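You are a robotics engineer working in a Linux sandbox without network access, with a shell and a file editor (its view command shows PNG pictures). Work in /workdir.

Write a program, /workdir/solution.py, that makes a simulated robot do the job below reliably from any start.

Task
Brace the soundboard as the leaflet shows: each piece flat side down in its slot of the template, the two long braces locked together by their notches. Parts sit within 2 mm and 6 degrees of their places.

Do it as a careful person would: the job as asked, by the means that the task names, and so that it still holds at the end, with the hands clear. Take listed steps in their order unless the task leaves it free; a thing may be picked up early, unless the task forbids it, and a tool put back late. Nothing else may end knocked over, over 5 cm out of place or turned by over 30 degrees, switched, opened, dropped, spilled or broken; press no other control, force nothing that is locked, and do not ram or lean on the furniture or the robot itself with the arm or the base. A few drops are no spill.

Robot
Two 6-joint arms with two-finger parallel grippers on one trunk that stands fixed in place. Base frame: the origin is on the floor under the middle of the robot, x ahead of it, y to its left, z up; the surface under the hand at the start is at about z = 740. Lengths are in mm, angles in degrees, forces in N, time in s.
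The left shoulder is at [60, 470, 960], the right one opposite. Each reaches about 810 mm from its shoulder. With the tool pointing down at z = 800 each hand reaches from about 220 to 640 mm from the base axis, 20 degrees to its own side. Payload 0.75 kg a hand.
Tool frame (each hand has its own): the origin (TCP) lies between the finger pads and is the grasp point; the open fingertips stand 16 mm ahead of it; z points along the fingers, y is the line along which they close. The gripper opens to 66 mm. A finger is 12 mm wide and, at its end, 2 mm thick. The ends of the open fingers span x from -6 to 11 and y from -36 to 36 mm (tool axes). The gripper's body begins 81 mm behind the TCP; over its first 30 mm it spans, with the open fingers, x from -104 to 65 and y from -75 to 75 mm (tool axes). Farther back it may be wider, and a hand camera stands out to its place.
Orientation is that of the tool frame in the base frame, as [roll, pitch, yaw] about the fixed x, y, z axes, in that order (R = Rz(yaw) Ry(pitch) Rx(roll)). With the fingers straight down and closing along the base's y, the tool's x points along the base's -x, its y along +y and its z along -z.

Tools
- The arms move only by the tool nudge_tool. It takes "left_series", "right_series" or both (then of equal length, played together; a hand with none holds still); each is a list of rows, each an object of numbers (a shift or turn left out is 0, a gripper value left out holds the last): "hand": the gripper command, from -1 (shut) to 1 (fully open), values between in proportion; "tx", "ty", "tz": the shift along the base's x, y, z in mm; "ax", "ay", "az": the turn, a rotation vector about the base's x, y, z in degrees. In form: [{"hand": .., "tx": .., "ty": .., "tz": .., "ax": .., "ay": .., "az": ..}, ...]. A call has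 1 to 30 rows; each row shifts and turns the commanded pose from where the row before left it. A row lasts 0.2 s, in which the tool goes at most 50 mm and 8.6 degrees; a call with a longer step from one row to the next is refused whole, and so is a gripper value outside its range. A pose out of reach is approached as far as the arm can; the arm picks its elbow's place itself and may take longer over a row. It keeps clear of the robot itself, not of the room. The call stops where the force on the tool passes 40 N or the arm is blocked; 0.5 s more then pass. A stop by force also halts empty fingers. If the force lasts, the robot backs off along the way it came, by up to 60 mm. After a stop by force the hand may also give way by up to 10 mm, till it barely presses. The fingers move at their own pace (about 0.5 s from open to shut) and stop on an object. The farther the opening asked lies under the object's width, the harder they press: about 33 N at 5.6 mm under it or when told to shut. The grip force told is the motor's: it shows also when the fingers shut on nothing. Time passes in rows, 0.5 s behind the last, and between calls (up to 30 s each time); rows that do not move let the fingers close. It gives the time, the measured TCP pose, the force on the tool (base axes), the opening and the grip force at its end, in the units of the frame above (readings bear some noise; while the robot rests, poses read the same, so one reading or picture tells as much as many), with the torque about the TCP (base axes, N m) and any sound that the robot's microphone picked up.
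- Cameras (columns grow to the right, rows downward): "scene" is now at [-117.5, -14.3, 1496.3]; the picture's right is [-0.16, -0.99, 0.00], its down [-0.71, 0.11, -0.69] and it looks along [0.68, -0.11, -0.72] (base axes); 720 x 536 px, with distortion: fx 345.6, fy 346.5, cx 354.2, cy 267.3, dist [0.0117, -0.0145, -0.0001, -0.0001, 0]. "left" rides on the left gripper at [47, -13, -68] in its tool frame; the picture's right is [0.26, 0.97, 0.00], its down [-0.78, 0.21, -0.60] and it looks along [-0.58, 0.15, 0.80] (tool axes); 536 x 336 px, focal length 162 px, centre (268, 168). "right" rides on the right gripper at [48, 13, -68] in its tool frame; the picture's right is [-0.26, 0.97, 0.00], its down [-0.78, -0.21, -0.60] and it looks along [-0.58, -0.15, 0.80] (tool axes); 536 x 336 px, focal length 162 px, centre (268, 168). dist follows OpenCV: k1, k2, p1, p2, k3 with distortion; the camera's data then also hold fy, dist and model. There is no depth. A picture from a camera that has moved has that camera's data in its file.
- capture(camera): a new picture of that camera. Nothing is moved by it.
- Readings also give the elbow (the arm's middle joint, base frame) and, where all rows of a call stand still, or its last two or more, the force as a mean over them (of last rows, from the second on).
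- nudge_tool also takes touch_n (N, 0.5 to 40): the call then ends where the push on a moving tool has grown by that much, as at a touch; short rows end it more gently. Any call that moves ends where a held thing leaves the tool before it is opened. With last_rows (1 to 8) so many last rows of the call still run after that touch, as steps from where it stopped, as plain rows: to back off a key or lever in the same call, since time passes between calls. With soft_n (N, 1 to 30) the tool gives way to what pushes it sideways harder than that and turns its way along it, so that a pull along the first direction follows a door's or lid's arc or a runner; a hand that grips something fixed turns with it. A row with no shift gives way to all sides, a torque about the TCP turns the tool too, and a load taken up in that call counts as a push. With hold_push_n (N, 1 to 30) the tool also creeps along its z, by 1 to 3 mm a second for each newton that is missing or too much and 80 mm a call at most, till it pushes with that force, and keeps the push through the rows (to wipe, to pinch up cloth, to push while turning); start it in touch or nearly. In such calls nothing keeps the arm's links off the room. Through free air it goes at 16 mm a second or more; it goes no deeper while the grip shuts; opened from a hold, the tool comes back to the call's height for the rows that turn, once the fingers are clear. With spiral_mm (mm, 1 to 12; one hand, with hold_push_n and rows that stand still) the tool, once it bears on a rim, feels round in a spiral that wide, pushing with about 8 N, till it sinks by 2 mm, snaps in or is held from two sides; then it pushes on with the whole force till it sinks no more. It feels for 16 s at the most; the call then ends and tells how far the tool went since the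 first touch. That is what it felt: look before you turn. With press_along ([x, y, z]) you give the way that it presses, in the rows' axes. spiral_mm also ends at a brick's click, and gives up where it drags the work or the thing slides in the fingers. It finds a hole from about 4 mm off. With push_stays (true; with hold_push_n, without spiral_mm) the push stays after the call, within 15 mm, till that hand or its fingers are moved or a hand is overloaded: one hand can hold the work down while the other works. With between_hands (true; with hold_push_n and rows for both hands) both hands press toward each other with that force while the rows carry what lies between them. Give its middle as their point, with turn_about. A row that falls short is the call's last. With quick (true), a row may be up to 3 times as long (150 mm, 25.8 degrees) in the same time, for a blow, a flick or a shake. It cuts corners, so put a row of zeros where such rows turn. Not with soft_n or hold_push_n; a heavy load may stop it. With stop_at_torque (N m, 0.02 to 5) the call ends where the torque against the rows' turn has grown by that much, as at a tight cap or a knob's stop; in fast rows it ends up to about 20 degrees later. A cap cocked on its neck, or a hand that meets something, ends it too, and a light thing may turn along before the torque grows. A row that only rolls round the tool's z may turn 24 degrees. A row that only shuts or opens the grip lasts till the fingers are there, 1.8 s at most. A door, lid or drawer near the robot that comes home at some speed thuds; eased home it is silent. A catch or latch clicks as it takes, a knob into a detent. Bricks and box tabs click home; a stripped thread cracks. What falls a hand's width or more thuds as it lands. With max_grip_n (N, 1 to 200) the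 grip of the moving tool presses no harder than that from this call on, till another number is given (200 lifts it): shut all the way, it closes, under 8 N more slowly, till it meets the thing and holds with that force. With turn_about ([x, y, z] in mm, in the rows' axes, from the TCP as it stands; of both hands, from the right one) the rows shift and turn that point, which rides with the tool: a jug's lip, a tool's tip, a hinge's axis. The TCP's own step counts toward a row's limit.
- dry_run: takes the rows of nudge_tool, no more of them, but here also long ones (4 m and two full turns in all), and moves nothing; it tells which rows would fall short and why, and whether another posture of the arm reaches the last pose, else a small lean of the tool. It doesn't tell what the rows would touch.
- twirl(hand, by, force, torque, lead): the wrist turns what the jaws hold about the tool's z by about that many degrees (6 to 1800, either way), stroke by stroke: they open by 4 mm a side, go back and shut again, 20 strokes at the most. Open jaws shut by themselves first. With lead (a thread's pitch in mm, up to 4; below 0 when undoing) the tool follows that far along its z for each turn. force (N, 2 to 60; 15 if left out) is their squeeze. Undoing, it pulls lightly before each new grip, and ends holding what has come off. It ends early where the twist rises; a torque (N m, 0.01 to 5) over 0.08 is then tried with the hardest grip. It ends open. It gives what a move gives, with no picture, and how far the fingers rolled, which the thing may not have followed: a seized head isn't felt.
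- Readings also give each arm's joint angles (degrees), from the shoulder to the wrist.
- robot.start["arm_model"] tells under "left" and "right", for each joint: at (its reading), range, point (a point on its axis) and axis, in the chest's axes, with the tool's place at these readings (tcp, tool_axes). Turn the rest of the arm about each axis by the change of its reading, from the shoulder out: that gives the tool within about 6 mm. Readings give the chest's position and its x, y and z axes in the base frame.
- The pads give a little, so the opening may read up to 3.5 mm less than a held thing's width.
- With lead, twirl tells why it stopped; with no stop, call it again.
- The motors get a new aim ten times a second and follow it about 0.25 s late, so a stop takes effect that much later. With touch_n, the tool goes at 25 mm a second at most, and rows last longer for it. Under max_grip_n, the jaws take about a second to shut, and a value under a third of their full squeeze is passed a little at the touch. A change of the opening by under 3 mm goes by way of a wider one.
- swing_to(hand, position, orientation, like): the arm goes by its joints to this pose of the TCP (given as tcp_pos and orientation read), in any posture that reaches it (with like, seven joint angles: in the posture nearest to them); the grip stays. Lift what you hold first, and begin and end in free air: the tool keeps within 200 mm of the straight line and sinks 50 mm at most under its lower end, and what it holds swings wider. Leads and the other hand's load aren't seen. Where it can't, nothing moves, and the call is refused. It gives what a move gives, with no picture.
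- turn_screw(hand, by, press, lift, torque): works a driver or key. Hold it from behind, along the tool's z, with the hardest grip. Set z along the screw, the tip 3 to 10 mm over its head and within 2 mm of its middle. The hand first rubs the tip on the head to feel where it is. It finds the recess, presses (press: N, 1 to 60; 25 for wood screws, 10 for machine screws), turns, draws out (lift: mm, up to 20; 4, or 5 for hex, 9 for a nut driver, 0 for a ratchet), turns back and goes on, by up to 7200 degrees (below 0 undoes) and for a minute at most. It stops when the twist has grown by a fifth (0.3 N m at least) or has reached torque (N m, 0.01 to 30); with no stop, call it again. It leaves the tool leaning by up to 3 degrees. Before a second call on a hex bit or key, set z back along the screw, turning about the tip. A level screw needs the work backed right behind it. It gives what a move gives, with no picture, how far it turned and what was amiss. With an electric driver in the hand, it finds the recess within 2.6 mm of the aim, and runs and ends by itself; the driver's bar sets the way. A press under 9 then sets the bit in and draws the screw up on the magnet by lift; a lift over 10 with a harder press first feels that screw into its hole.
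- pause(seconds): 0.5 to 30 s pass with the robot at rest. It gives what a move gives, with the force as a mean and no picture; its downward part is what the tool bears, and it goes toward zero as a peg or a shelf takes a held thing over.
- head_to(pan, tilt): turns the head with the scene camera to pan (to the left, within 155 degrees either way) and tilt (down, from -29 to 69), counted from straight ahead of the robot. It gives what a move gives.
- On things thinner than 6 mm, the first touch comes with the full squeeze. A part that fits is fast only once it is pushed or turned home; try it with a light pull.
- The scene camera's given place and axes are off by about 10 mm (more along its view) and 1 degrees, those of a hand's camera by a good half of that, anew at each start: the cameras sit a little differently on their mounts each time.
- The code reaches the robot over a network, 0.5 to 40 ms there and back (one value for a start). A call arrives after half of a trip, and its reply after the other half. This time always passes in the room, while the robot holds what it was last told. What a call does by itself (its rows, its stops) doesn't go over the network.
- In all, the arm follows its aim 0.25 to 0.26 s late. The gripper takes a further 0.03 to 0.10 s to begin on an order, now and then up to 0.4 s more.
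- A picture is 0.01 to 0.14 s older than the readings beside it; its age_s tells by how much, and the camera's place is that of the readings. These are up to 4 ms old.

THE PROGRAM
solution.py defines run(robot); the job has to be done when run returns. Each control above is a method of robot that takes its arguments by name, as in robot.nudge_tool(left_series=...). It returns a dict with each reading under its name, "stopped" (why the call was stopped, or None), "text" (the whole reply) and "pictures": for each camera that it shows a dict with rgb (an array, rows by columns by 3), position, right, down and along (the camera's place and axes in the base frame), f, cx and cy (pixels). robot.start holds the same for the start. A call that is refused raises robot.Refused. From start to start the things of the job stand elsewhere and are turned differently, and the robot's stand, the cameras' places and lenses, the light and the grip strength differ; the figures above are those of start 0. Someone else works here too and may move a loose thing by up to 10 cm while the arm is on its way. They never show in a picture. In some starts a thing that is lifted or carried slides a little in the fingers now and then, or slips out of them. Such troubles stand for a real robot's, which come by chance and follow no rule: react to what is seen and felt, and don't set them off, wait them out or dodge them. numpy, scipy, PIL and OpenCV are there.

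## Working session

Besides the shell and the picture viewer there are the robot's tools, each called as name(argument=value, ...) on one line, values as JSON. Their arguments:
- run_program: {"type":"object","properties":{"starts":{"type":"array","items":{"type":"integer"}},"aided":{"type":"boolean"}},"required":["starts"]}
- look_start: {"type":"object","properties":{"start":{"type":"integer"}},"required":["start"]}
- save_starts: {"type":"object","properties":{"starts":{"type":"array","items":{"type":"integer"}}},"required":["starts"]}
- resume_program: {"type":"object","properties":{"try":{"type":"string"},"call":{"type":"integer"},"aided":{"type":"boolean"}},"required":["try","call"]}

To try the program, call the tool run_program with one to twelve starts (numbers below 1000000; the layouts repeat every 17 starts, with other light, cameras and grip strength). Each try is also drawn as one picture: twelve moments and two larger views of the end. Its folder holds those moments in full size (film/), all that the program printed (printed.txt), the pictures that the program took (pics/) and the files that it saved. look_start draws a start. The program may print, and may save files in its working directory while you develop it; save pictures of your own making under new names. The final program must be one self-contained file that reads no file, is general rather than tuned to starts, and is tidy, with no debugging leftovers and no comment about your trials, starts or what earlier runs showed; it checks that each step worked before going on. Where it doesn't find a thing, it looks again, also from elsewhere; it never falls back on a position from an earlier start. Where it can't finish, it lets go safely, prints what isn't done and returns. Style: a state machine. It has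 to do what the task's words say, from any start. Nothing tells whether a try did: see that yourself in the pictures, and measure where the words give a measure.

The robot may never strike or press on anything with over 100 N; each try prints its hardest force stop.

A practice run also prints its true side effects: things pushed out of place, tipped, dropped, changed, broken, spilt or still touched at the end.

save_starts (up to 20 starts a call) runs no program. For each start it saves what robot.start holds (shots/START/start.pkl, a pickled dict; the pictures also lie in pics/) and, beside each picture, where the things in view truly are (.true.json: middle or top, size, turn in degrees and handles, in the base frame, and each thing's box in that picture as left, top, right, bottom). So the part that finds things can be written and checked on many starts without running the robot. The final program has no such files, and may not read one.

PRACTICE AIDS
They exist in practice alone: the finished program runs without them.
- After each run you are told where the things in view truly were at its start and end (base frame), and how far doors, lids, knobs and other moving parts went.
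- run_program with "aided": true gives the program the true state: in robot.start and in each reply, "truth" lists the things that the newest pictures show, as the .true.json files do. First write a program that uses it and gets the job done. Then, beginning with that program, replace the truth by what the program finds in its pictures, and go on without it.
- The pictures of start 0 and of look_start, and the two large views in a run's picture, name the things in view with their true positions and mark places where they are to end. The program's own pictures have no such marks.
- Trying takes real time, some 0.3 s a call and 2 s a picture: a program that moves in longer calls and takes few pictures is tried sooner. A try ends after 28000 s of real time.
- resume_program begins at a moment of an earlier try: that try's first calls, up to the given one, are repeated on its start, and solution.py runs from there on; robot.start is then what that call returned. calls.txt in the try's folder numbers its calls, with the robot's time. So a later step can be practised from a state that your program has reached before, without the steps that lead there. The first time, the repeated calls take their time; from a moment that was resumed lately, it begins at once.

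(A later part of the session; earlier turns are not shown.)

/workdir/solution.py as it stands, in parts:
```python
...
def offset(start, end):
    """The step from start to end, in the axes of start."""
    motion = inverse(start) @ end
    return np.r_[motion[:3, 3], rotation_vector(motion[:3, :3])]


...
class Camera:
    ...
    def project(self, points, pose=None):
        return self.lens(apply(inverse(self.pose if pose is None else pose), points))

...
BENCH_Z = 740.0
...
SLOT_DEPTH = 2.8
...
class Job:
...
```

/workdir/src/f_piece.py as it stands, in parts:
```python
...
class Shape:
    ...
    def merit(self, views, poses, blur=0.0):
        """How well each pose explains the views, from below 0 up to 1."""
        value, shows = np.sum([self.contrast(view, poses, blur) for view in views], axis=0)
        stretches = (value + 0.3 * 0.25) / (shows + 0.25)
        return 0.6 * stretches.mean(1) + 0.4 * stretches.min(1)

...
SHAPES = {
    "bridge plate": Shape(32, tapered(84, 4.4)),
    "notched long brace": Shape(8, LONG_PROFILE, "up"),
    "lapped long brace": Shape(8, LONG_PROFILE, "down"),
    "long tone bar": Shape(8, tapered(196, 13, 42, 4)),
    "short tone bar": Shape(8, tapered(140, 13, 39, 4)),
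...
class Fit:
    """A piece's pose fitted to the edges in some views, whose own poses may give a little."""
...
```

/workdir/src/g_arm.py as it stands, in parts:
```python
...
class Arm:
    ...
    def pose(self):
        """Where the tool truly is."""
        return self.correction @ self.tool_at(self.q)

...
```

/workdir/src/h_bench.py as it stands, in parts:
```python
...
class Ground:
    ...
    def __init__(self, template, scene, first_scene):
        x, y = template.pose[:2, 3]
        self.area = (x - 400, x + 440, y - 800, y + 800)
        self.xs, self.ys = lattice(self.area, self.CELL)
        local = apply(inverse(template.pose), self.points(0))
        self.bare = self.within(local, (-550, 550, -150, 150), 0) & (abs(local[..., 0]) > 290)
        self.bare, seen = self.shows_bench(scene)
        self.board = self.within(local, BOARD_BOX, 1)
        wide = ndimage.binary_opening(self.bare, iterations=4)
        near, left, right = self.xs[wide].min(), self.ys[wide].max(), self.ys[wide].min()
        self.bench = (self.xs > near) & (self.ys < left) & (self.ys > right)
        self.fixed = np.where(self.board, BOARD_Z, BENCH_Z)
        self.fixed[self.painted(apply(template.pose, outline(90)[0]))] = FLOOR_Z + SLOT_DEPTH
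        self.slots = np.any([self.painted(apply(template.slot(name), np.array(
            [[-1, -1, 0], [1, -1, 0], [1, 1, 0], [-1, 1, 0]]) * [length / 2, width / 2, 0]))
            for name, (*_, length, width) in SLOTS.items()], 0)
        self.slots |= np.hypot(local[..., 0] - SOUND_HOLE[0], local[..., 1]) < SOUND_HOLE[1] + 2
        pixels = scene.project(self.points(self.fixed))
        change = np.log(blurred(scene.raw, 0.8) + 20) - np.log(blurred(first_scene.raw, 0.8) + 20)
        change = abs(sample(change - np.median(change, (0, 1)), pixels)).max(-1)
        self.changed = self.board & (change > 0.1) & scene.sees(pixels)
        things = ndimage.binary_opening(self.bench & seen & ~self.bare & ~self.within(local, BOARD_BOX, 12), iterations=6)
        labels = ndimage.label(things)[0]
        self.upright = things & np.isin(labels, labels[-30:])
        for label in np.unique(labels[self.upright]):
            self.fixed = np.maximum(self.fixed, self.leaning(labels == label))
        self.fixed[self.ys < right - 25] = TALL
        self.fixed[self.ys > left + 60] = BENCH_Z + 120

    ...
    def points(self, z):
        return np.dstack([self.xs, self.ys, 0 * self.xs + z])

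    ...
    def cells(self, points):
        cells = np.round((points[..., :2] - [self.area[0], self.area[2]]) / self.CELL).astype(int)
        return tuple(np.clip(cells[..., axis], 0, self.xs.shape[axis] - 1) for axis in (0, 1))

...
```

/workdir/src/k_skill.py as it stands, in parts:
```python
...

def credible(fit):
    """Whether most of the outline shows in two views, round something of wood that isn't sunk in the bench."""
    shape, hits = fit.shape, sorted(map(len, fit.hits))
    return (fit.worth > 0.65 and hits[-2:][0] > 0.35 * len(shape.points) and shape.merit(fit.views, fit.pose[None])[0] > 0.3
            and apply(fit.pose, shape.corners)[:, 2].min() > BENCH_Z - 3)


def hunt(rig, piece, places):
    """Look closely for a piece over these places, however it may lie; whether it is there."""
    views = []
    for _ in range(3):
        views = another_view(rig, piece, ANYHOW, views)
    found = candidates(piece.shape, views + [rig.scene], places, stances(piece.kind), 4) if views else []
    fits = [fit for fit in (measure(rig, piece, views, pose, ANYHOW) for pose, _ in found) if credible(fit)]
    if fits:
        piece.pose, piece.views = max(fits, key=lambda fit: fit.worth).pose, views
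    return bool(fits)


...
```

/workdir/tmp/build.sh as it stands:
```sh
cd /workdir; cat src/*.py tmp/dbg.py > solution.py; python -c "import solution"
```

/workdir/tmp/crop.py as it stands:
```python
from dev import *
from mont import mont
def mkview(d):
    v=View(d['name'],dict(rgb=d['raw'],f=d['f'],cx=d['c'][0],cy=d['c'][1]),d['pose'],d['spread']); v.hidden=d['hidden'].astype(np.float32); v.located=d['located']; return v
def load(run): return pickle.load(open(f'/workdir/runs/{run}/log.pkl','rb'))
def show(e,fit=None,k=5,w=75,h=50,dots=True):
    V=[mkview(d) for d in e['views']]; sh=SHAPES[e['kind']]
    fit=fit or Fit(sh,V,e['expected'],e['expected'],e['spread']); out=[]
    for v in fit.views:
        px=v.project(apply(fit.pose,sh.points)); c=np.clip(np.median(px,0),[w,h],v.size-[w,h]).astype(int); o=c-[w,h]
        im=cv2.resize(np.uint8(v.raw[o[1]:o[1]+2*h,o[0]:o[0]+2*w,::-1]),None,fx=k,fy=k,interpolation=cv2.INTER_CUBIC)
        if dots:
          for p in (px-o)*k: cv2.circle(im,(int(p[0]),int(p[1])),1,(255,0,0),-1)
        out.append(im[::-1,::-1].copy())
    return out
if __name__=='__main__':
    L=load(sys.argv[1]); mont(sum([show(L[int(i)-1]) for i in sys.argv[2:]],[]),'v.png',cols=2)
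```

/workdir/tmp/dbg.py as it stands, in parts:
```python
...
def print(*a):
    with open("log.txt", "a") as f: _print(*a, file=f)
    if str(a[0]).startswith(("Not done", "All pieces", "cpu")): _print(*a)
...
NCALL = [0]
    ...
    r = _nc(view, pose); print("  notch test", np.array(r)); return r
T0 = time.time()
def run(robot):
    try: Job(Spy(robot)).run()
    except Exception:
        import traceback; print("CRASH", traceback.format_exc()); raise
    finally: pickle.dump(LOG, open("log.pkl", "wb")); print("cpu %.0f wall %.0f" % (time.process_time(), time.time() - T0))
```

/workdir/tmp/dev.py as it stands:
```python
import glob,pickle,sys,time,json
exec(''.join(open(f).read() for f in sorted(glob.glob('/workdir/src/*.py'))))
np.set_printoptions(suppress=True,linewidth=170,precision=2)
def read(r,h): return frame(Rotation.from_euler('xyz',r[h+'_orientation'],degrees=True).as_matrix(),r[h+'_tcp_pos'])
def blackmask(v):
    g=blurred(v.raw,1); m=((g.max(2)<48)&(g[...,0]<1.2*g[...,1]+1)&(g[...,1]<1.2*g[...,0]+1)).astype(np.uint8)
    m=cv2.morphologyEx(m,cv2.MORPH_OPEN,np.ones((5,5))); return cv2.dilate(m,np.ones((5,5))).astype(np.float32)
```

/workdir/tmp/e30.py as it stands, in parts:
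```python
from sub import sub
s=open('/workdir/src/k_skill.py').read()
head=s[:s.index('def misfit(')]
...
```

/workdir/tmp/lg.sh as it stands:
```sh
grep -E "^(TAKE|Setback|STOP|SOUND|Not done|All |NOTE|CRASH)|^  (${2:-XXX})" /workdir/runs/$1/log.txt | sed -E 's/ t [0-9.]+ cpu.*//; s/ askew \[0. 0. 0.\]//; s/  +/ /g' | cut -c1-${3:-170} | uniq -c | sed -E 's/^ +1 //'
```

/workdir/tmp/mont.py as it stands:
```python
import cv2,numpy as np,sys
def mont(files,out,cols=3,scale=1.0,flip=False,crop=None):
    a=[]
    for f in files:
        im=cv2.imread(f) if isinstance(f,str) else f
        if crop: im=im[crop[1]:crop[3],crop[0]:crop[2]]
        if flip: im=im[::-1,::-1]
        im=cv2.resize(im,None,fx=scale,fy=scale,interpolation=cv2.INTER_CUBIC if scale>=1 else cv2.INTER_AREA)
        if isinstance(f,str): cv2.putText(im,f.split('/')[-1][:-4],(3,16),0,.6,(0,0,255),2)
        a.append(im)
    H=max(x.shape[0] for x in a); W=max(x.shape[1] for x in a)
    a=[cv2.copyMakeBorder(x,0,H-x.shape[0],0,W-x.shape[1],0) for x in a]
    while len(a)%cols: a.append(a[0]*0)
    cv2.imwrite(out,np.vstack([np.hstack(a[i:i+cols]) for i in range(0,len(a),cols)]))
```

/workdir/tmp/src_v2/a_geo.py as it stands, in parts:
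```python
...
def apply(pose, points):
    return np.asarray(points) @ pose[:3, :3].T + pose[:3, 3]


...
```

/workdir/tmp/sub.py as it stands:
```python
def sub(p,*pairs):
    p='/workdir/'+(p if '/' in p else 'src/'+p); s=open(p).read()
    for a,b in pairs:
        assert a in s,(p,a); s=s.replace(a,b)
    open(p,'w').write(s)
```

View /workdir/tmp/v.png

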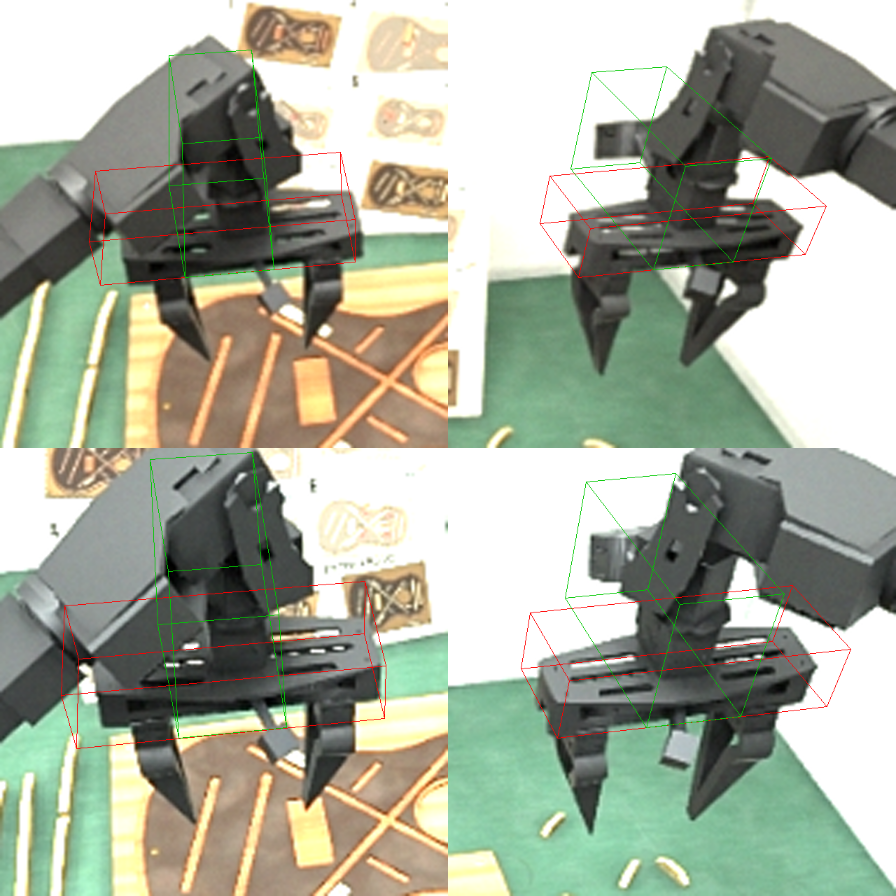

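```bash
cd /workdir/tmp
cat > t26.py <<'E'
from crop import *
for s in (0,1,2,5,6,7,8,10,11,12,14,15):
    L=load(f'015_start{s}'); out=[]
    for e in L[:60]:
        if e['kind']!='bridge plate' or len(e['views'])<3 or e['spread'][0,0]<15 or len(e['views'])>3: continue
        V=[mkview(d) for d in e['views']]; sh=SHAPES[e['kind']]
        f=Fit(sh,V,e['expected'],e['expected'],e['spread'])
        if f.share>0.6: out.append('%s w%.2f h%s m%.2f z%.0f (%.0f,%.0f)'%('OK ' if credible(f) else 'no ',f.worth,sorted(map(len,f.hits))[1],sh.merit(f.views,f.pose[None])[0],apply(f.pose,sh.corners)[:,2].min(),*f.pose[:2,3]))
    print(s,' | '.join(dict.fromkeys(out))[:520])
E
python t26.py
```

```text
0 OK  w0.99 h116 m0.88 z747 (453,-453) | OK  w0.98 h116 m0.88 z747 (454,-453)
1 OK  w0.99 h107 m0.81 z754 (321,-411)
2 OK  w0.97 h116 m0.88 z746 (423,-406) | OK  w0.96 h116 m0.88 z746 (423,-406)
5 OK  w0.99 h104 m0.76 z753 (413,-448) | OK  w0.98 h104 m0.76 z753 (413,-448)
6 OK  w0.98 h112 m0.81 z740 (536,-362) | OK  w0.97 h112 m0.81 z740 (536,-362) | OK  w0.94 h111 m0.85 z758 (466,101) | OK  w0.94 h111 m0.84 z758 (466,101) | OK  w0.85 h104 m0.66 z747 (401,-125) | OK  w0.84 h104 m0.65 z747 (401,-125) | OK  w0.85 h104 m0.65 z747 (401,-125) | OK  w0.84 h104 m0.66 z747 (401,-125) | OK  w0.83 h104 m0.65 z747 (401,-125) | OK  w0.85 h104 m0.63 z747 (401,-125) | OK  w0.84 h104 m0.63 z747 (401,-125) | OK  w0.86 h104 m0.65 z747 (401,-125)
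7 OK  w0.84 h82 m0.64 z746 (323,-424) | no  w0.64 h79 m0.26 z746 (324,-420) | no  w0.60 h72 m0.31 z745 (324,-419)
8 OK  w0.99 h116 m0.87 z740 (595,-390) | OK  w0.96 h116 m0.87 z740 (595,-390) | OK  w0.99 h114 m0.93 z758 (475,-25) | no  w0.52 h75 m0.93 z758 (475,-25)
10 
11 OK  w1.00 h116 m0.81 z745 (528,-456) | OK  w0.99 h116 m0.81 z745 (528,-456)
12 OK  w0.97 h110 m0.78 z740 (549,-302) | OK  w0.69 h72 m0.64 z740 (548,-303) | OK  w0.88 h103 m0.44 z747 (404,-108) | OK  w0.87 h103 m0.45 z747 (404,-108) | OK  w0.87 h103 m0.46 z747 (404,-108) | OK  w0.87 h103 m0.44 z747 (404,-108) | OK  w0.88 h103 m0.42 z747 (404,-108) | OK  w0.88 h103 m0.45 z747 (404,-108) | OK  w0.86 h103 m0.43 z747 (404,-108)
14 OK  w0.77 h64 m0.40 z745 (528,-372) | OK  w0.76 h65 m0.40 z745 (528,-372) | OK  w0.76 h64 m0.40 z744 (528,-372) | no  w0.58 h57 m0.32 z752 (521,-367) | OK  w0.75 h63 m0.38 z745 (528,-372) | OK  w0.69 h60 m0.44 z744 (529,-371) | no  w0.49 h59 m0.30 z737 (533,-361)
15 OK  w0.99 h116 m0.83 z740 (564,-361) | OK  w0.97 h116 m0.83 z740 (564,-361)
```

```bash
cd /workdir/tmp; python - <<'E'
from sub import sub
sub('k_skill.py',('''def credible(fit):
    """Whether most of the outline shows in two views, round something of wood that isn't sunk in the bench."""
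    shape, hits = fit.shape, sorted(map(len, fit.hits))
    return (fit.worth > 0.65 and hits[-2:][0] > 0.35 * len(shape.points) and shape.merit(fit.views, fit.pose[None])[0] > 0.3
            and apply(fit.pose, shape.corners)[:, 2].min() > BENCH_Z - 3)
''','''def credible(fit, ground):
    """Whether much of the outline shows in two views, round something of wood that is no mere label on the board."""
    shape, hits = fit.shape, sorted(map(len, fit.hits))
    underside = apply(fit.pose, shape.bulk[::2])
    return (fit.worth > 0.65 and hits[-2:][0] > 0.35 * len(shape.points) and shape.merit(fit.views, fit.pose[None])[0] > 0.3
            and np.median(underside[:, 2] - ground.floor[ground.cells(underside)]) > -3)
'''),('if credible(fit)]','if credible(fit, rig.ground)]'))
sub('h_bench.py',('''        pixels = scene.project(self.points(self.fixed))
''','''        self.floor = self.fixed - SLOT_DEPTH * self.slots
        pixels = scene.project(self.points(self.fixed))
'''))
sub('tmp/dbg.py',('T0 = time.time()\n','''T0 = time.time()
ONLY = None
if ONLY:
    Job.open_slots = lambda self: [n for n in ONLY if all(p.slot != n for p in self.rig.pieces)]
    _choose = Job.choose
    def choose(self):
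        far = [p for p in self.rig.pieces if p.pose[0, 3] > 740 and p.kind == "finger brace"]
        if far: self.piece = far[0]; return self.examine
        return _choose(self)
    Job.choose = choose
_press_home = press_home
def press_home(rig, piece, goal, arm, touch):
    print("PRESS", piece.kind, arm.side, touch.spot, offset(goal, piece.pose), "call", NCALL[0])
    return _press_home(rig, piece, goal, arm, touch)
'''))
E
cat > only.sh <<'E'
cd /workdir; cat src/*.py tmp/dbg.py | sed "s/^ONLY = None/ONLY = $1/" > solution.py; python -c "import solution"
E
bash only.sh '["far lower finger brace", "far upper finger brace"]'
```

```text
(no output)
```

run_program(starts=[2,6,7,9,11,14,15,12])

```text
start 2: the program ran to its end; ended at 384 s after 149 calls; force stops 0; side effects: none; picture: runs/017_start2/film.png
truly, at the start (base frame, mm): notched long brace middle [490.0, 172.0, 748.0], turned 2.0 degrees; lapped long brace middle [486.0, 221.0, 748.0], turned 5.0 degrees; thick cross bar middle [420.0, -615.0, 748.0], turned 164.0 degrees; long tone bar middle [495.0, 273.0, 746.0], turned 2.0 degrees; short tone bar middle [419.0, 396.0, 746.0], turned 91.0 degrees; finger brace middle [509.0, -369.0, 745.0], turned -10.0 degrees; finger brace middle [519.0, -423.0, 745.0], turned -106.0 degrees; finger brace middle [771.0, -408.0, 745.0], turned -67.0 degrees; finger brace middle [629.0, -470.0, 745.0], turned 146.0 degrees; bridge plate middle [438.0, -409.0, 748.0], turned -81.0 degrees; flat neck brace middle [412.0, -504.0, 757.0], turned 24.0 degrees; ribbed rest middle [399.0, -476.0, 747.0], turned -66.0 degrees
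truly, at the end (base frame, mm): notched long brace middle [490.0, 172.0, 748.0], turned 2.0 degrees; lapped long brace middle [486.0, 221.0, 748.0], turned 5.0 degrees; thick cross bar middle [420.0, -615.0, 748.0], turned 164.0 degrees; long tone bar middle [495.0, 273.0, 746.0], turned 2.0 degrees; short tone bar middle [419.0, 396.0, 746.0], turned 91.0 degrees; finger brace middle [553.0, -208.0, 760.0], turned 90.0 degrees; finger brace middle [519.0, -423.0, 745.0], turned -106.0 degrees; finger brace middle [771.0, -408.0, 745.0], turned -67.0 degrees; finger brace middle [559.0, -104.0, 760.0], turned 135.0 degrees; bridge plate middle [438.0, -409.0, 748.0], turned -81.0 degrees; flat neck brace middle [412.0, -504.0, 757.0], turned 24.0 degrees; ribbed rest middle [399.0, -476.0, 747.0], turned -66.0 degrees; silver pickup middle [378.0, 718.0, 751.0], turned -90.0 degrees; wide pickup ring middle [490.0, 718.0, 743.0], turned -90.0 degrees
All pieces are in their slots.
cpu 58 wall 484

start 6: the program ran to its end; ended at 575 s after 246 calls; force stops 0; side effects: none; picture: runs/017_start6/film.png
truly, at the start (base frame, mm): notched long brace middle [523.0, 285.0, 748.0], turned 1.0 degrees; lapped long brace middle [524.0, 330.0, 748.0], turned 0.0 degrees; thick cross bar middle [382.0, -467.0, 748.0], turned 87.0 degrees; long tone bar middle [520.0, 372.0, 746.0], turned 1.0 degrees; short tone bar middle [542.0, 450.0, 746.0], turned -51.0 degrees; finger brace middle [689.0, -294.0, 745.0], turned 125.0 degrees; finger brace middle [569.0, -278.0, 745.0], turned -14.0 degrees; finger brace middle [624.0, -366.0, 745.0], turned 164.0 degrees; finger brace middle [628.0, -489.0, 745.0], turned 74.0 degrees; bridge plate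 middle [537.0, -356.0, 752.0], turned 36.0 degrees; flat neck brace middle [492.0, -434.0, 757.0], turned 9.0 degrees; ribbed rest middle [487.0, -404.0, 747.0], turned -81.0 degrees
truly, at the end (base frame, mm): notched long brace middle [523.0, 285.0, 748.0], turned 1.0 degrees; lapped long brace middle [524.0, 330.0, 748.0], turned 0.0 degrees; thick cross bar middle [382.0, -467.0, 748.0], turned 87.0 degrees; long tone bar middle [520.0, 372.0, 746.0], turned 1.0 degrees; short tone bar middle [542.0, 450.0, 746.0], turned -51.0 degrees; finger brace middle [689.0, -294.0, 745.0], turned 125.0 degrees; finger brace middle [610.0, -5.0, 760.0], turned 135.0 degrees; finger brace middle [603.0, -109.0, 760.0], turned -90.0 degrees; finger brace middle [628.0, -489.0, 745.0], turned 74.0 degrees; bridge plate middle [537.0, -356.0, 752.0], turned 36.0 degrees; flat neck brace middle [492.0, -434.0, 757.0], turned 9.0 degrees; ribbed rest middle [487.0, -404.0, 747.0], turned -81.0 degrees
All pieces are in their slots.
cpu 61 wall 708

start 7: the program ran to its end; ended at 332 s after 128 calls; force stops 0; side effects: none; picture: runs/017_start7/film.png
truly, at the start (base frame, mm): notched long brace middle [473.0, 201.0, 748.0], turned -1.0 degrees; lapped long brace middle [440.0, 228.0, 748.0], turned 0.0 degrees; thick cross bar middle [391.0, -399.0, 748.0], turned -29.0 degrees; long tone bar middle [442.0, 266.0, 746.0], turned 6.0 degrees; short tone bar middle [394.0, 322.0, 746.0], turned -12.0 degrees; finger brace middle [542.0, -357.0, 745.0], turned -25.0 degrees; finger brace middle [574.0, -433.0, 745.0], turned 17.0 degrees; finger brace middle [480.0, -518.0, 745.0], turned 175.0 degrees; finger brace middle [376.0, -599.0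, 745.0], turned -158.0 degrees; bridge plate middle [320.0, -417.0, 753.0], turned -104.0 degrees; flat neck brace middle [335.0, -502.0, 757.0], turned -29.0 degrees; ribbed rest middle [350.0, -475.0, 747.0], turned -119.0 degrees
truly, at the end (base frame, mm): notched long brace middle [473.0, 201.0, 748.0], turned -1.0 degrees; lapped long brace middle [440.0, 228.0, 748.0], turned 0.0 degrees; thick cross bar middle [391.0, -399.0, 748.0], turned -29.0 degrees; long tone bar middle [442.0, 266.0, 746.0], turned 6.0 degrees; short tone bar middle [394.0, 322.0, 746.0], turned -12.0 degrees; finger brace middle [508.0, -104.0, 760.0], turned -46.0 degrees; finger brace middle [574.0, -433.0, 745.0], turned 17.0 degrees; finger brace middle [503.0, -207.0, 760.0], turned -90.0 degrees; finger brace middle [376.0, -599.0, 745.0], turned -158.0 degrees; bridge plate middle [320.0, -417.0, 753.0], turned -104.0 degrees; flat neck brace middle [335.0, -502.0, 757.0], turned -29.0 degrees; ribbed rest middle [350.0, -475.0, 747.0], turned -119.0 degrees
All pieces are in their slots.
cpu 55 wall 438

start 9: the program ran to its end; ended at 330 s after 132 calls; force stops 0; side effects: none; picture: runs/017_start9/film.png
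truly, at the start (base frame, mm): notched long brace middle [493.0, 232.0, 748.0], turned -3.0 degrees; lapped long brace middle [486.0, 271.0, 748.0], turned 0.0 degrees; thick cross bar middle [399.0, -320.0, 748.0], turned -9.0 degrees; long tone bar middle [420.0, 317.0, 746.0], turned 167.0 degrees; short tone bar middle [625.0, 397.0, 746.0], turned 39.0 degrees; finger brace middle [629.0, -320.0, 745.0], turned -132.0 degrees; finger brace middle [576.0, -367.0, 745.0], turned 41.0 degrees; finger brace middle [514.0, -444.0, 745.0], turned -11.0 degrees; finger brace middle [653.0, -403.0, 745.0], turned -37.0 degrees; bridge plate middle [449.0, -366.0, 754.0], turned -128.0 degrees; flat neck brace middle [381.0, -436.0, 757.0], turned -9.0 degrees; ribbed rest middle [386.0, -405.0, 747.0], turned -99.0 degrees
truly, at the end (base frame, mm): notched long brace middle [493.0, 232.0, 748.0], turned -3.0 degrees; lapped long brace middle [486.0, 271.0, 748.0], turned 0.0 degrees; thick cross bar middle [399.0, -320.0, 748.0], turned -9.0 degrees; long tone bar middle [420.0, 317.0, 746.0], turned 167.0 degrees; short tone bar middle [625.0, 397.0, 746.0], turned 39.0 degrees; finger brace middle [629.0, -320.0, 745.0], turned -132.0 degrees; finger brace middle [576.0, -367.0, 745.0], turned 41.0 degrees; finger brace middle [553.0, -159.0, 760.0], turned -90.0 degrees; finger brace middle [559.0, -54.0, 760.0], turned -45.0 degrees; bridge plate middle [449.0, -366.0, 754.0], turned -128.0 degrees; flat neck brace middle [381.0, -436.0, 757.0], turned -9.0 degrees; ribbed rest middle [386.0, -405.0, 747.0], turned -99.0 degrees; silver pickup middle [378.0, 768.0, 751.0], turned -90.0 degrees
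All pieces are in their slots.
cpu 45 wall 409

start 11: the program ran to its end; ended at 678 s after 299 calls; force stops 0; side effects: none; picture: runs/017_start11/film.png
truly, at the start (base frame, mm): notched long brace middle [530.0, 184.0, 748.0], turned -3.0 degrees; lapped long brace middle [546.0, 223.0, 748.0], turned 3.0 degrees; thick cross bar middle [517.0, -380.0, 748.0], turned 6.0 degrees; long tone bar middle [556.0, 261.0, 746.0], turned 1.0 degrees; short tone bar middle [541.0, 383.0, 746.0], turned 45.0 degrees; finger brace middle [686.0, -389.0, 745.0], turned -2.0 degrees; finger brace middle [628.0, -426.0, 745.0], turned 169.0 degrees; finger brace middle [735.0, -463.0, 745.0], turned 45.0 degrees; finger brace middle [653.0, -581.0, 745.0], turned 12.0 degrees; bridge plate middle [551.0, -452.0, 748.0], turned -89.0 degrees; flat neck brace middle [477.0, -519.0, 757.0], turned -8.0 degrees; ribbed rest middle [481.0, -488.0, 747.0], turned -98.0 degrees
truly, at the end (base frame, mm): notched long brace middle [530.0, 184.0, 748.0], turned -3.0 degrees; lapped long brace middle [546.0, 223.0, 748.0], turned 3.0 degrees; thick cross bar middle [517.0, -380.0, 748.0], turned 6.0 degrees; long tone bar middle [556.0, 261.0, 746.0], turned 1.0 degrees; short tone bar middle [541.0, 383.0, 746.0], turned 45.0 degrees; finger brace middle [461.0, -74.0, 763.0], turned -45.0 degrees; finger brace middle [605.0, -109.0, 761.0], turned 134.0 degrees; finger brace middle [735.0, -463.0, 745.0], turned 45.0 degrees; finger brace middle [653.0, -581.0, 745.0], turned 12.0 degrees; bridge plate middle [551.0, -452.0, 748.0], turned -89.0 degrees; flat neck brace middle [477.0, -519.0, 757.0], turned -8.0 degrees; ribbed rest middle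 [481.0, -488.0, 747.0], turned -98.0 degrees; silver pickup middle [428.0, 718.0, 751.0], turned -90.0 degrees
Not done: far lower finger brace, far upper finger brace
cpu 91 wall 838

start 14: the program ran to its end; ended at 831 s after 358 calls; force stops 0; side effects: none; picture: runs/017_start14/film.png
truly, at the start (base frame, mm): notched long brace middle [549.0, 242.0, 748.0], turned 4.0 degrees; lapped long brace middle [549.0, 280.0, 748.0], turned -1.0 degrees; thick cross bar middle [469.0, -321.0, 748.0], turned 1.0 degrees; long tone bar middle [538.0, 335.0, 746.0], turned 2.0 degrees; short tone bar middle [548.0, 454.0, 746.0], turned 38.0 degrees; finger brace middle [699.0, -312.0, 745.0], turned 45.0 degrees; finger brace middle [617.0, -340.0, 745.0], turned -8.0 degrees; finger brace middle [677.0, -377.0, 745.0], turned -163.0 degrees; finger brace middle [584.0, -381.0, 745.0], turned 31.0 degrees; bridge plate middle [518.0, -369.0, 753.0], turned 93.0 degrees; flat neck brace middle [471.0, -438.0, 757.0], turned 1.0 degrees; ribbed rest middle [471.0, -407.0, 747.0], turned -89.0 degrees
truly, at the end (base frame, mm): notched long brace middle [549.0, 242.0, 748.0], turned 4.0 degrees; lapped long brace middle [549.0, 280.0, 748.0], turned -1.0 degrees; thick cross bar middle [469.0, -321.0, 748.0], turned 1.0 degrees; long tone bar middle [538.0, 335.0, 746.0], turned 2.0 degrees; short tone bar middle [548.0, 454.0, 746.0], turned 38.0 degrees; finger brace middle [699.0, -312.0, 745.0], turned 45.0 degrees; finger brace middle [607.0, -55.0, 761.0], turned -45.0 degrees; finger brace middle [677.0, -377.0, 745.0], turned -163.0 degrees; finger brace middle [360.0, -186.0, 745.0], turned -91.0 degrees; bridge plate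 middle [518.0, -369.0, 753.0], turned 93.0 degrees; flat neck brace middle [471.0, -438.0, 757.0], turned 1.0 degrees; ribbed rest middle [471.0, -407.0, 747.0], turned -89.0 degrees
Not done: far lower finger brace, far upper finger brace
cpu 102 wall 1093

start 15: the program ran to its end; ended at 672 s after 301 calls; force stops 0; side effects: none; picture: runs/017_start15/film.png
truly, at the start (base frame, mm): notched long brace middle [603.0, 242.0, 748.0], turned -2.0 degrees; lapped long brace middle [506.0, 292.0, 748.0], turned 1.0 degrees; thick cross bar middle [465.0, -311.0, 748.0], turned 0.0 degrees; long tone bar middle [597.0, 320.0, 746.0], turned -2.0 degrees; short tone bar middle [545.0, 468.0, 746.0], turned 165.0 degrees; finger brace middle [685.0, -379.0, 745.0], turned -107.0 degrees; finger brace middle [622.0, -425.0, 745.0], turned -73.0 degrees; finger brace middle [607.0, -502.0, 745.0], turned 13.0 degrees; bridge plate middle [563.0, -363.0, 742.0], turned 104.0 degrees; flat neck brace middle [482.0, -427.0, 757.0], turned 8.0 degrees; ribbed rest middle [478.0, -397.0, 747.0], turned -82.0 degrees
truly, at the end (base frame, mm): notched long brace middle [603.0, 242.0, 748.0], turned -2.0 degrees; lapped long brace middle [506.0, 292.0, 748.0], turned 1.0 degrees; thick cross bar middle [465.0, -311.0, 748.0], turned 0.0 degrees; long tone bar middle [597.0, 320.0, 746.0], turned -2.0 degrees; short tone bar middle [545.0, 468.0, 746.0], turned 165.0 degrees; finger brace middle [685.0, -379.0, 745.0], turned -107.0 degrees; finger brace middle [679.0, -331.0, 745.0], turned -2.0 degrees; finger brace middle [610.0, -54.0, 760.0], turned -45.0 degrees; finger brace middle [361.0, -65.0, 745.0], turned -90.0 degrees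; bridge plate middle [563.0, -363.0, 742.0], turned 104.0 degrees; flat neck brace middle [482.0, -427.0, 757.0], turned 8.0 degrees; ribbed rest middle [478.0, -397.0, 747.0], turned -82.0 degrees
Not done: far lower finger brace, far upper finger brace
cpu 75 wall 835

start 12: the program ran to its end; ended at 443 s after 182 calls; force stops 0; side effects: none; picture: runs/017_start12/film.png
truly, at the start (base frame, mm): notched long brace middle [504.0, 269.0, 748.0], turned -1.0 degrees; lapped long brace middle [507.0, 321.0, 748.0], turned -3.0 degrees; thick cross bar middle [380.0, -392.0, 748.0], turned -90.0 degrees; long tone bar middle [649.0, 541.0, 746.0], turned 8.0 degrees; short tone bar middle [533.0, 444.0, 746.0], turned 53.0 degrees; finger brace middle [722.0, -285.0, 745.0], turned 121.0 degrees; finger brace middle [664.0, -326.0, 745.0], turned 78.0 degrees; finger brace middle [742.0, -443.0, 745.0], turned -156.0 degrees; finger brace middle [541.0, -459.0, 745.0], turned 30.0 degrees; bridge plate middle [543.0, -315.0, 752.0], turned 41.0 degrees; flat neck brace middle [494.0, -378.0, 757.0], turned 2.0 degrees; ribbed rest middle [493.0, -347.0, 747.0], turned -88.0 degrees
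truly, at the end (base frame, mm): notched long brace middle [504.0, 269.0, 748.0], turned -1.0 degrees; lapped long brace middle [507.0, 321.0, 748.0], turned -3.0 degrees; thick cross bar middle [380.0, -392.0, 748.0], turned -90.0 degrees; long tone bar middle [649.0, 541.0, 746.0], turned 8.0 degrees; short tone bar middle [533.0, 444.0, 746.0], turned 53.0 degrees; finger brace middle [722.0, -285.0, 745.0], turned 121.0 degrees; finger brace middle [664.0, -326.0, 745.0], turned 78.0 degrees; finger brace middle [608.0, -4.0, 760.0], turned 135.0 degrees; finger brace middle [603.0, -109.0, 760.0], turned 90.0 degrees; bridge plate middle [543.0, -315.0, 752.0], turned 41.0 degrees; flat neck brace middle [494.0, -378.0, 757.0], turned 2.0 degrees; ribbed rest middle [493.0, -347.0, 747.0], turned -88.0 degrees
All pieces are in their slots.
cpu 45 wall 532
```

```bash
cd /workdir; sed -i 's/^grep -E "^(TAKE|/grep -E "^(TAKE|PRESS|/' tmp/lg.sh; for s in 11 14; do echo "== $s"; bash tmp/lg.sh 017_start$s "hover|landed|corner|flat|seen|CHECK|touch|drawn" 150 | sed -E 's/ open [0-9.]+ call.*//; s/finger brace/fb/g' | head -64; done
```

```text
== 11
TAKE fb [ 605.8 -431.5 739.9] yaw 168 tilt 0 right along 0 heading 180 pitch 10 open 20 -> far lower fb lean -17.0 call 42
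 hover [ 3.75 -0.88 7.83 -16.79 -2.68 0.23] F [ 2.4 2.8 -1.3]
 landed [ 3.93 -0.72 0.82 -16.87 -2.72 0.49] F [-9.5 -5.3 7.9]
 corner -1.8 [ 3.33 -0.09 0.49 -16.58 -2.09 0.24] F [ 4.7 7.6 10.3]
 seen [ 4.11 -0.33 1.64 -15.93 -4.2 0.5 ] F [ 4.7 7.6 10.3]
Setback: the fb didn't go in
 hover [ -2.92 -0.87 7.05 -16.87 2.61 -0.68] F [-11.4 -7.9 1.5]
 landed [ -1.81 -1.08 2.05 -17.16 2.53 -0.08] F [-0.4 0.4 8. ]
 corner -0.5 [ -1.76 0.37 1.79 -16.39 2.12 -0.33] F [-2.7 -5. 8.9]
 seen [ -2.05 0.06 1.85 -16.55 3.33 -0.62] F [-2.7 -5. 8.9]
Setback: the fb didn't go in
 hover [ 3.47 -1.6 7.18 -17.02 -2.67 0.09] F [-13.2 -7.3 1.4]
 landed [ 3.41 -1.33 1.47 -17.09 -2.64 0.56] F [-7.2 -4.7 7.9]
 corner -1.7 [ 3.09 0.14 0.55 -16.3 -2.02 0.36] F [-10.4 -2.8 10.1]
 seen [ 2.21 0.04 1.46 -16.21 -2.36 0.07] F [-10.4 -2.8 10.1]
Setback: the fb didn't go in
 hover [ -3. -0.92 7.98 -16.87 2.6 -0.5 ] F [12.6 8.7 -3.2]
 landed [ -2.92 -2.4 3.96 -17.36 2.76 -0.17] F [2.5 1.7 9.2]
 corner 1.4 [ -2.01 -0.48 3.67 -16.58 2.17 -0.39] F [8.8 3. 6.9]
 corner 1.4 [ -1.49 -0.4 3.65 -16.39 1.56 -0.43] F [14.1 5.6 6.9]
 corner 1.4 [ -1.21 -0.42 3.67 -16.59 1.47 -0.5 ] F [10.9 3.5 6. ]
 seen [ -1.42 0.15 2.04 -17.36 4.09 -0.62] F [10.9 3.5 6. ]
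 CHECK fb side 1.8 [-0.49 -0.45 2.64 2.67] blur 0.41 share 1.00 2 [-1.69 0.08 1.09 0.29 4.07 -0.91]
 CHECK fb side 1.7 [-0.39 -0.37 2.67 2.68] blur 0.30 share 1.00 3 [-1.59 0.07 1.15 0.14 3.98 -0.87]
 CHECK fb side 1.7 [-0.38 -0.35 2.7 2.74] blur 0.25 share 1.00 4 [-1.59 0.09 1.18 0.29 4.02 -0.94]
Setback: the fb isn't seated
PRESS fb right [-8.8 0. 11. ] [-1.59 0.09 1.18 0.29 4.02 -0.94] call 119
 touch [ 1.41 -0.11 -0.03 0.05 0.18 -0.1 ] F [-2.1 -1.2 6.9]
 drawn [ 1.27 -0.26 0.2 -0.17 0.08 0.08] F [-0.7 -0.8 11.7]
 CHECK fb side 1.5 [0.28 0.32 2.7 2.74] blur 0.80 share 1.00 2 [-1.43 -0.23 1.51 0.33 3.15 0.57]
 CHECK fb side 1.5 [-0.3 -0.29 2.82 2.83] blur 0.37 share 0.98 3 [-1.42 -0.43 1.26 0.11 4.06 0.08]
 CHECK fb side 1.5 [-0.17 -0.16 2.86 2.87] blur 0.28 share 0.98 4 [-1.47 -0.4 1.35 -0.03 3.95 -0.01]
Setback: the fb isn't seated
PRESS fb right [-8.8 0. 11. ] [-1.47 -0.4 1.35 -0.03 3.95 -0.01] call 140
 touch [-1.53 0.36 -0.03 -0.01 -0.14 0.02] F [-5.7 -2.7 6.1]
 drawn [ 0.14 -0.42 0.09 -0.1 0.27 -0.14] F [-7.3 -6.3 11.3]
 CHECK fb side 2.1 [0.25 0.33 2.71 2.78] blur 0.81 share 1.00 2 [-1.97 0.12 1.52 0.55 3.21 2.03]
 CHECK fb side 2.1 [-0.33 -0.29 2.83 2.87] blur 0.37 share 0.98 3 [-1.95 -0.08 1.27 0.26 4.13 1.56]
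 CHECK fb side 2.1 [-0.25 -0.22 2.92 2.95] blur 0.29 share 0.99 4 [-2. -0.05 1.35 0.2 4.14 1.36]
Setback: the fb isn't seated
PRESS fb right [-8.8 0. 11. ] [-2. -0.05 1.35 0.2 4.14 1.36] call 161
 touch [-0.06 0.33 0.49 0.09 -0.13 -0.2 ] F [0.8 0.9 6.2]
 drawn [ 0.33 0.42 0.57 -0.11 -0.12 -0.2 ] F [-3.4 -1.4 10.2]
 CHECK fb side 2.1 [0.09 0.16 2.75 2.81] blur 0.81 share 1.00 2 [-1.92 -0.06 1.45 0.5 3.47 1.76]
 CHECK fb side 2.1 [-0.29 -0.27 2.84 2.86] blur 0.38 share 0.98 3 [-1.9 -0.22 1.29 0.13 4.09 1.47]
 CHECK fb side 2.1 [-0.17 -0.16 2.82 2.84] blur 0.32 share 0.99 4 [-1.93 -0.25 1.33 -0.15 3.9 1.47]
Setback: the fb isn't seated
TAKE fb [ 593.5 -110.9 756.3] yaw 136 tilt 4 right along 0 heading 180 pitch 28 open 25 askew [-16. 1. -9.] -> far lower fb lean -
Setback: the fingers missed the fb
TAKE fb [ 590.5 -108.5 755.4] yaw 133 tilt 4 right along 0 heading 180 pitch 20 open 31 askew [-19. 3. -25.] -> far lower fb lean 
Setback: the fingers missed the fb
Setback: the fb isn't where it should be
TAKE fb [ 665.2 -395.2 739.8] yaw -3 tilt 0 right along 0 heading 0 pitch 20 open 20 -> far lower fb lean 17.0 call 221
 hover [-2.98 1.27 8.73 17.04 2.59 0.53] F [-10.4 -7.2 2.5]
 landed [-2.12 4.88 5.97 17.8 2.23 0.6 ] F [-4. -3.3 5.4]
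 corner 3.6 [-0.77 3.32 5.85 17.15 1.38 0.65] F [-3.5 0.3 5.3]
 corner 3.7 [ 0.21 3.11 5.98 17.16 1.25 0.47] F [-4.3 0.4 5.8]
 corner 5.2 [ 1.22 1.17 7.4 16.54 0.78 0.35] F [-3.5 1.6 6.1]
 seen [-0.96 1.42 8.81 16.16 2.29 0.08] F [-3.5 1.6 6.1]
Setback: the fb didn't go in
 hover [ 3.37 1.24 7.86 17.07 -2.57 -0.28] F [-6.7 -4.6 3.3]
 landed [ 3.37 4.84 5.88 17.64 -2.74 -0.41] F [-6.6 -5.6 5.9]
 corner 3.5 [ 2.44 3.71 5.73 16.99 -2.4 -0.49] F [-2.7 -6.8 7.4]
 corner 4.1 [ 1.58 2.88 6.4 16.92 -1.84 -0.18] F [8.2 2. 8.7]
== 14
TAKE fb [ 627.1 -347.8 740.1] yaw 172 tilt 0 right along 0 heading 180 pitch 10 open 20 -> far lower fb lean -29.0 call 42
 hover [ 3.42 -1.48 8.22 -28.79 -2.59 0.64] F [-11.1 -7.6 2. ]
 landed [ 3.44 -1.17 2.98 -29.21 -2.71 0.41] F [1.7 1.9 6.6]
 corner 0.4 [ 2.72 -0.61 3.19 -28.62 -1.78 0.51] F [-6.8 -1.8 7.8]
 corner 0.1 [ 2.22 -0.59 2.92 -28.58 -1.46 0.39] F [5.2 8.9 8.6]
 corner 0.1 [ 1.82 -0.19 2.92 -28.46 -1.18 0.45] F [ 8.8 12.2 6.9]
 seen [ 1.4 0.19 3.69 -28.61 -1.18 0.54] F [ 8.8 12.2 6.9]
Setback: the fb didn't go in
 hover [ -2.34 -1.06 8.01 -28.98 2.58 -0.89] F [-10.1 -7.6 1.7]
 landed [ -2.04 -2.25 5.23 -29.2 2.44 -0.6 ] F [-0.2 -0.5 6.1]
 corner 0.5 [ -1.26 -0.37 3.42 -28.55 1.36 -0.49] F [-0.1 -3.1 8.2]
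 corner 0.5 [ -1.07 -0.05 3.37 -28.37 1.25 -0.54] F [ 3.3 -0.2 9.1]
 corner 0.7 [ -0.27 0.37 3.54 -28.32 0.82 -0.46] F [ 1.7 -2.5 7.8]
 seen [ -1.2 -0.36 2.25 -28.62 4.8 -1.38] F [ 1.7 -2.5 7.8]
 CHECK fb side 2.2 [0.33 1.32 2.1 3.08] blur 0.61 share 0.63 2 [ -0.35 -1.87 1.71 -14.62 -1.34 0.32]
 CHECK fb side 2.4 [-0.77 -0.72 1.05 1.11] blur 0.44 share 0.54 3 [ -0.52 -2.27 0.17 -15.1 0.05 0.17]
 CHECK fb side 2.1 [-1.26 -0.73 0.28 0.81] blur 0.44 share 0.51 4 [ -0.52 -1.95 -0.23 -12.69 0.66 0.25]
Setback: the fb isn't where it should be
TAKE fb [ 594.3 -387.9 740. ] yaw 31 tilt 0 right along 0 heading 0 pitch 10 open 20 -> far lower fb lean 29.0 call 93
 hover [-2.93 2.03 10.76 29.3 2.57 0.85] F [-5.6 -3.7 5.6]
 landed [-2.27 4.41 9.38 30.07 2.35 0.6 ] F [-6. -5.6 9.2]
 corner 6.4 [-2.03 4.92 9.26 29.72 1.81 0.73] F [3.6 5.8 9.8]
 corner 6.7 [-1.64 3.91 9.57 29.68 1.45 0.41] F [4. 8.4 8.7]
 corner 7.1 [-1.03 1.9 9.92 28.85 1.12 0.4 ] F [-3.9 0.1 10.5]
 seen [-0.99 1.66 10.48 28.97 0.37 -0.07] F [-3.9 0.1 10.5]
Setback: the fb didn't go in
 hover [ 2.21 1.64 10.68 29.16 -2.3 -0.74] F [11.7 10.6 -3.6]
 landed [ 2.49 4.58 9.31 30.23 -2.48 -0.66] F [ 0. -0.2 9. ]
 corner 6.6 [ 2.06 3.69 9.45 29.63 -1.78 -0.43] F [ 5.5 -0.1 8.1]
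 corner 6.9 [ 1.2 3.42 9.78 29.36 -1.62 -0.29] F [ 1.4 -3.7 9.4]
 corner 7.3 [ 0.42 2.27 10.16 29.19 -1.33 -0.41] F [12.3 5.3 10.9]
 seen [-0.32 3.27 9.83 29.41 -2.37 -0.76] F [12.3 5.3 10.9]
Setback: the fb didn't go in
 hover [-1.72 1.53 10.75 29.21 2.41 0.74] F [-4.8 -5.3 4.2]
 landed [-2.21 4.98 9.08 30.21 2.42 0.6 ] F [1.1 0.7 5.6]
 corner 5.8 [-2.41 4.53 8.66 29.75 1.5 0.84] F [1.6 3.1 8.3]
 corner 5.7 [-2.11 4.17 8.55 29.53 1.24 1. ] F [7.2 9. 8.3]
 corner 6.4 [-1.96 3.48 9.22 29.1 0.84 0.88] F [-4.5 0.5 6.9]
 seen [-1.64 3.46 9.87 29.05 2.47 1.13] F [-4.5 0.5 6.9]
Setback: the fb didn't go in
 hover [ 3.19 0.83 10.77 29.27 -2.58 -0.57] F [12.4 9.3 -2. ]
 landed [ 3.86 4.13 9. 30.04 -2.63 -0.95] F [-6.3 -4.9 8.3]
 corner 6.4 [ 3.58 3.82 9.26 29.54 -2. -0.57] F [-0.5 -3.6 8.7]
 corner 6.7 [ 3.24 3.81 9.55 29.45 -1.82 -0.73] F [ 0.5 -2.8 7.7]
 corner 6.4 [ 2.66 3.22 9.24 29.5 -1.33 -0.77] F [7.5 2.3 7.2]
 seen [ 1.54 4.17 9.17 29.42 -0.88 -0.79] F [7.5 2.3 7.2]
Setback: the fb didn't go in
TAKE fb [ 370.3 -190.6 739.9] yaw -90 tilt 1 right along 0 heading 180 pitch 0 open 20 -> far lower fb lean 29.0 call 194
 hover [ 3.33 2.05 10.52 29.28 -2.63 -0.65] F [10.4 8.2 1.1]
 landed [ 3.77 3.77 9.06 29.98 -2.68 -0.75] F [1.8 1. 9.6]
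 corner 6.0 [ 3.35 2.95 8.88 29.61 -1.96 -0.73] F [ 5.8 -0.1 10.6]
 corner 6.6 [ 3.28 2.94 9.47 29.52 -1.82 -0.56] F [ 1.8 -3. 10.1]
 corner 7.1 [ 2.99 1.91 10. 29.24 -1.32 -0.58] F [ 6.6 1.4 10.6]
 seen [ 3.46 3.2 9.28 29.35 -2.13 -0.36] F [ 6.6 1.4 10.6]
Setback: the fb didn't go in
 hover [-2.8 1.07 9.13 29.1 2.45 0.73] F [ 8.3 6.3 -2. ]
 landed [-2.62 4.2 7.51 29.9 2.56 0.88] F [-7.9 -4.3 7.7]
 corner 4.4 [-1.47 3.95 7.34 29.48 1.74 0.72] F [4.8 8. 8.5]
 corner 4.4 [-0.93 3.73 7.28 29.37 1.13 0.68] F [7.8 9.3 8.3]
 corner 4.9 [-0.04 2.47 7.76 28.76 0.73 0.6 ] F [-6.3 0.5 7.9]
 seen [-0.61 2.56 9.09 28.31 -0.96 0.61] F [-6.3 0.5 7.9]
Setback: the fb didn't go in
 hover [ 3.83 0.97 10.01 29.11 -2.77 -0.61] F [11.6 7.6 -2.4]
 landed [ 3.93 4.55 8.49 29.92 -2.63 -0.76] F [2.9 1.8 6.5]
```

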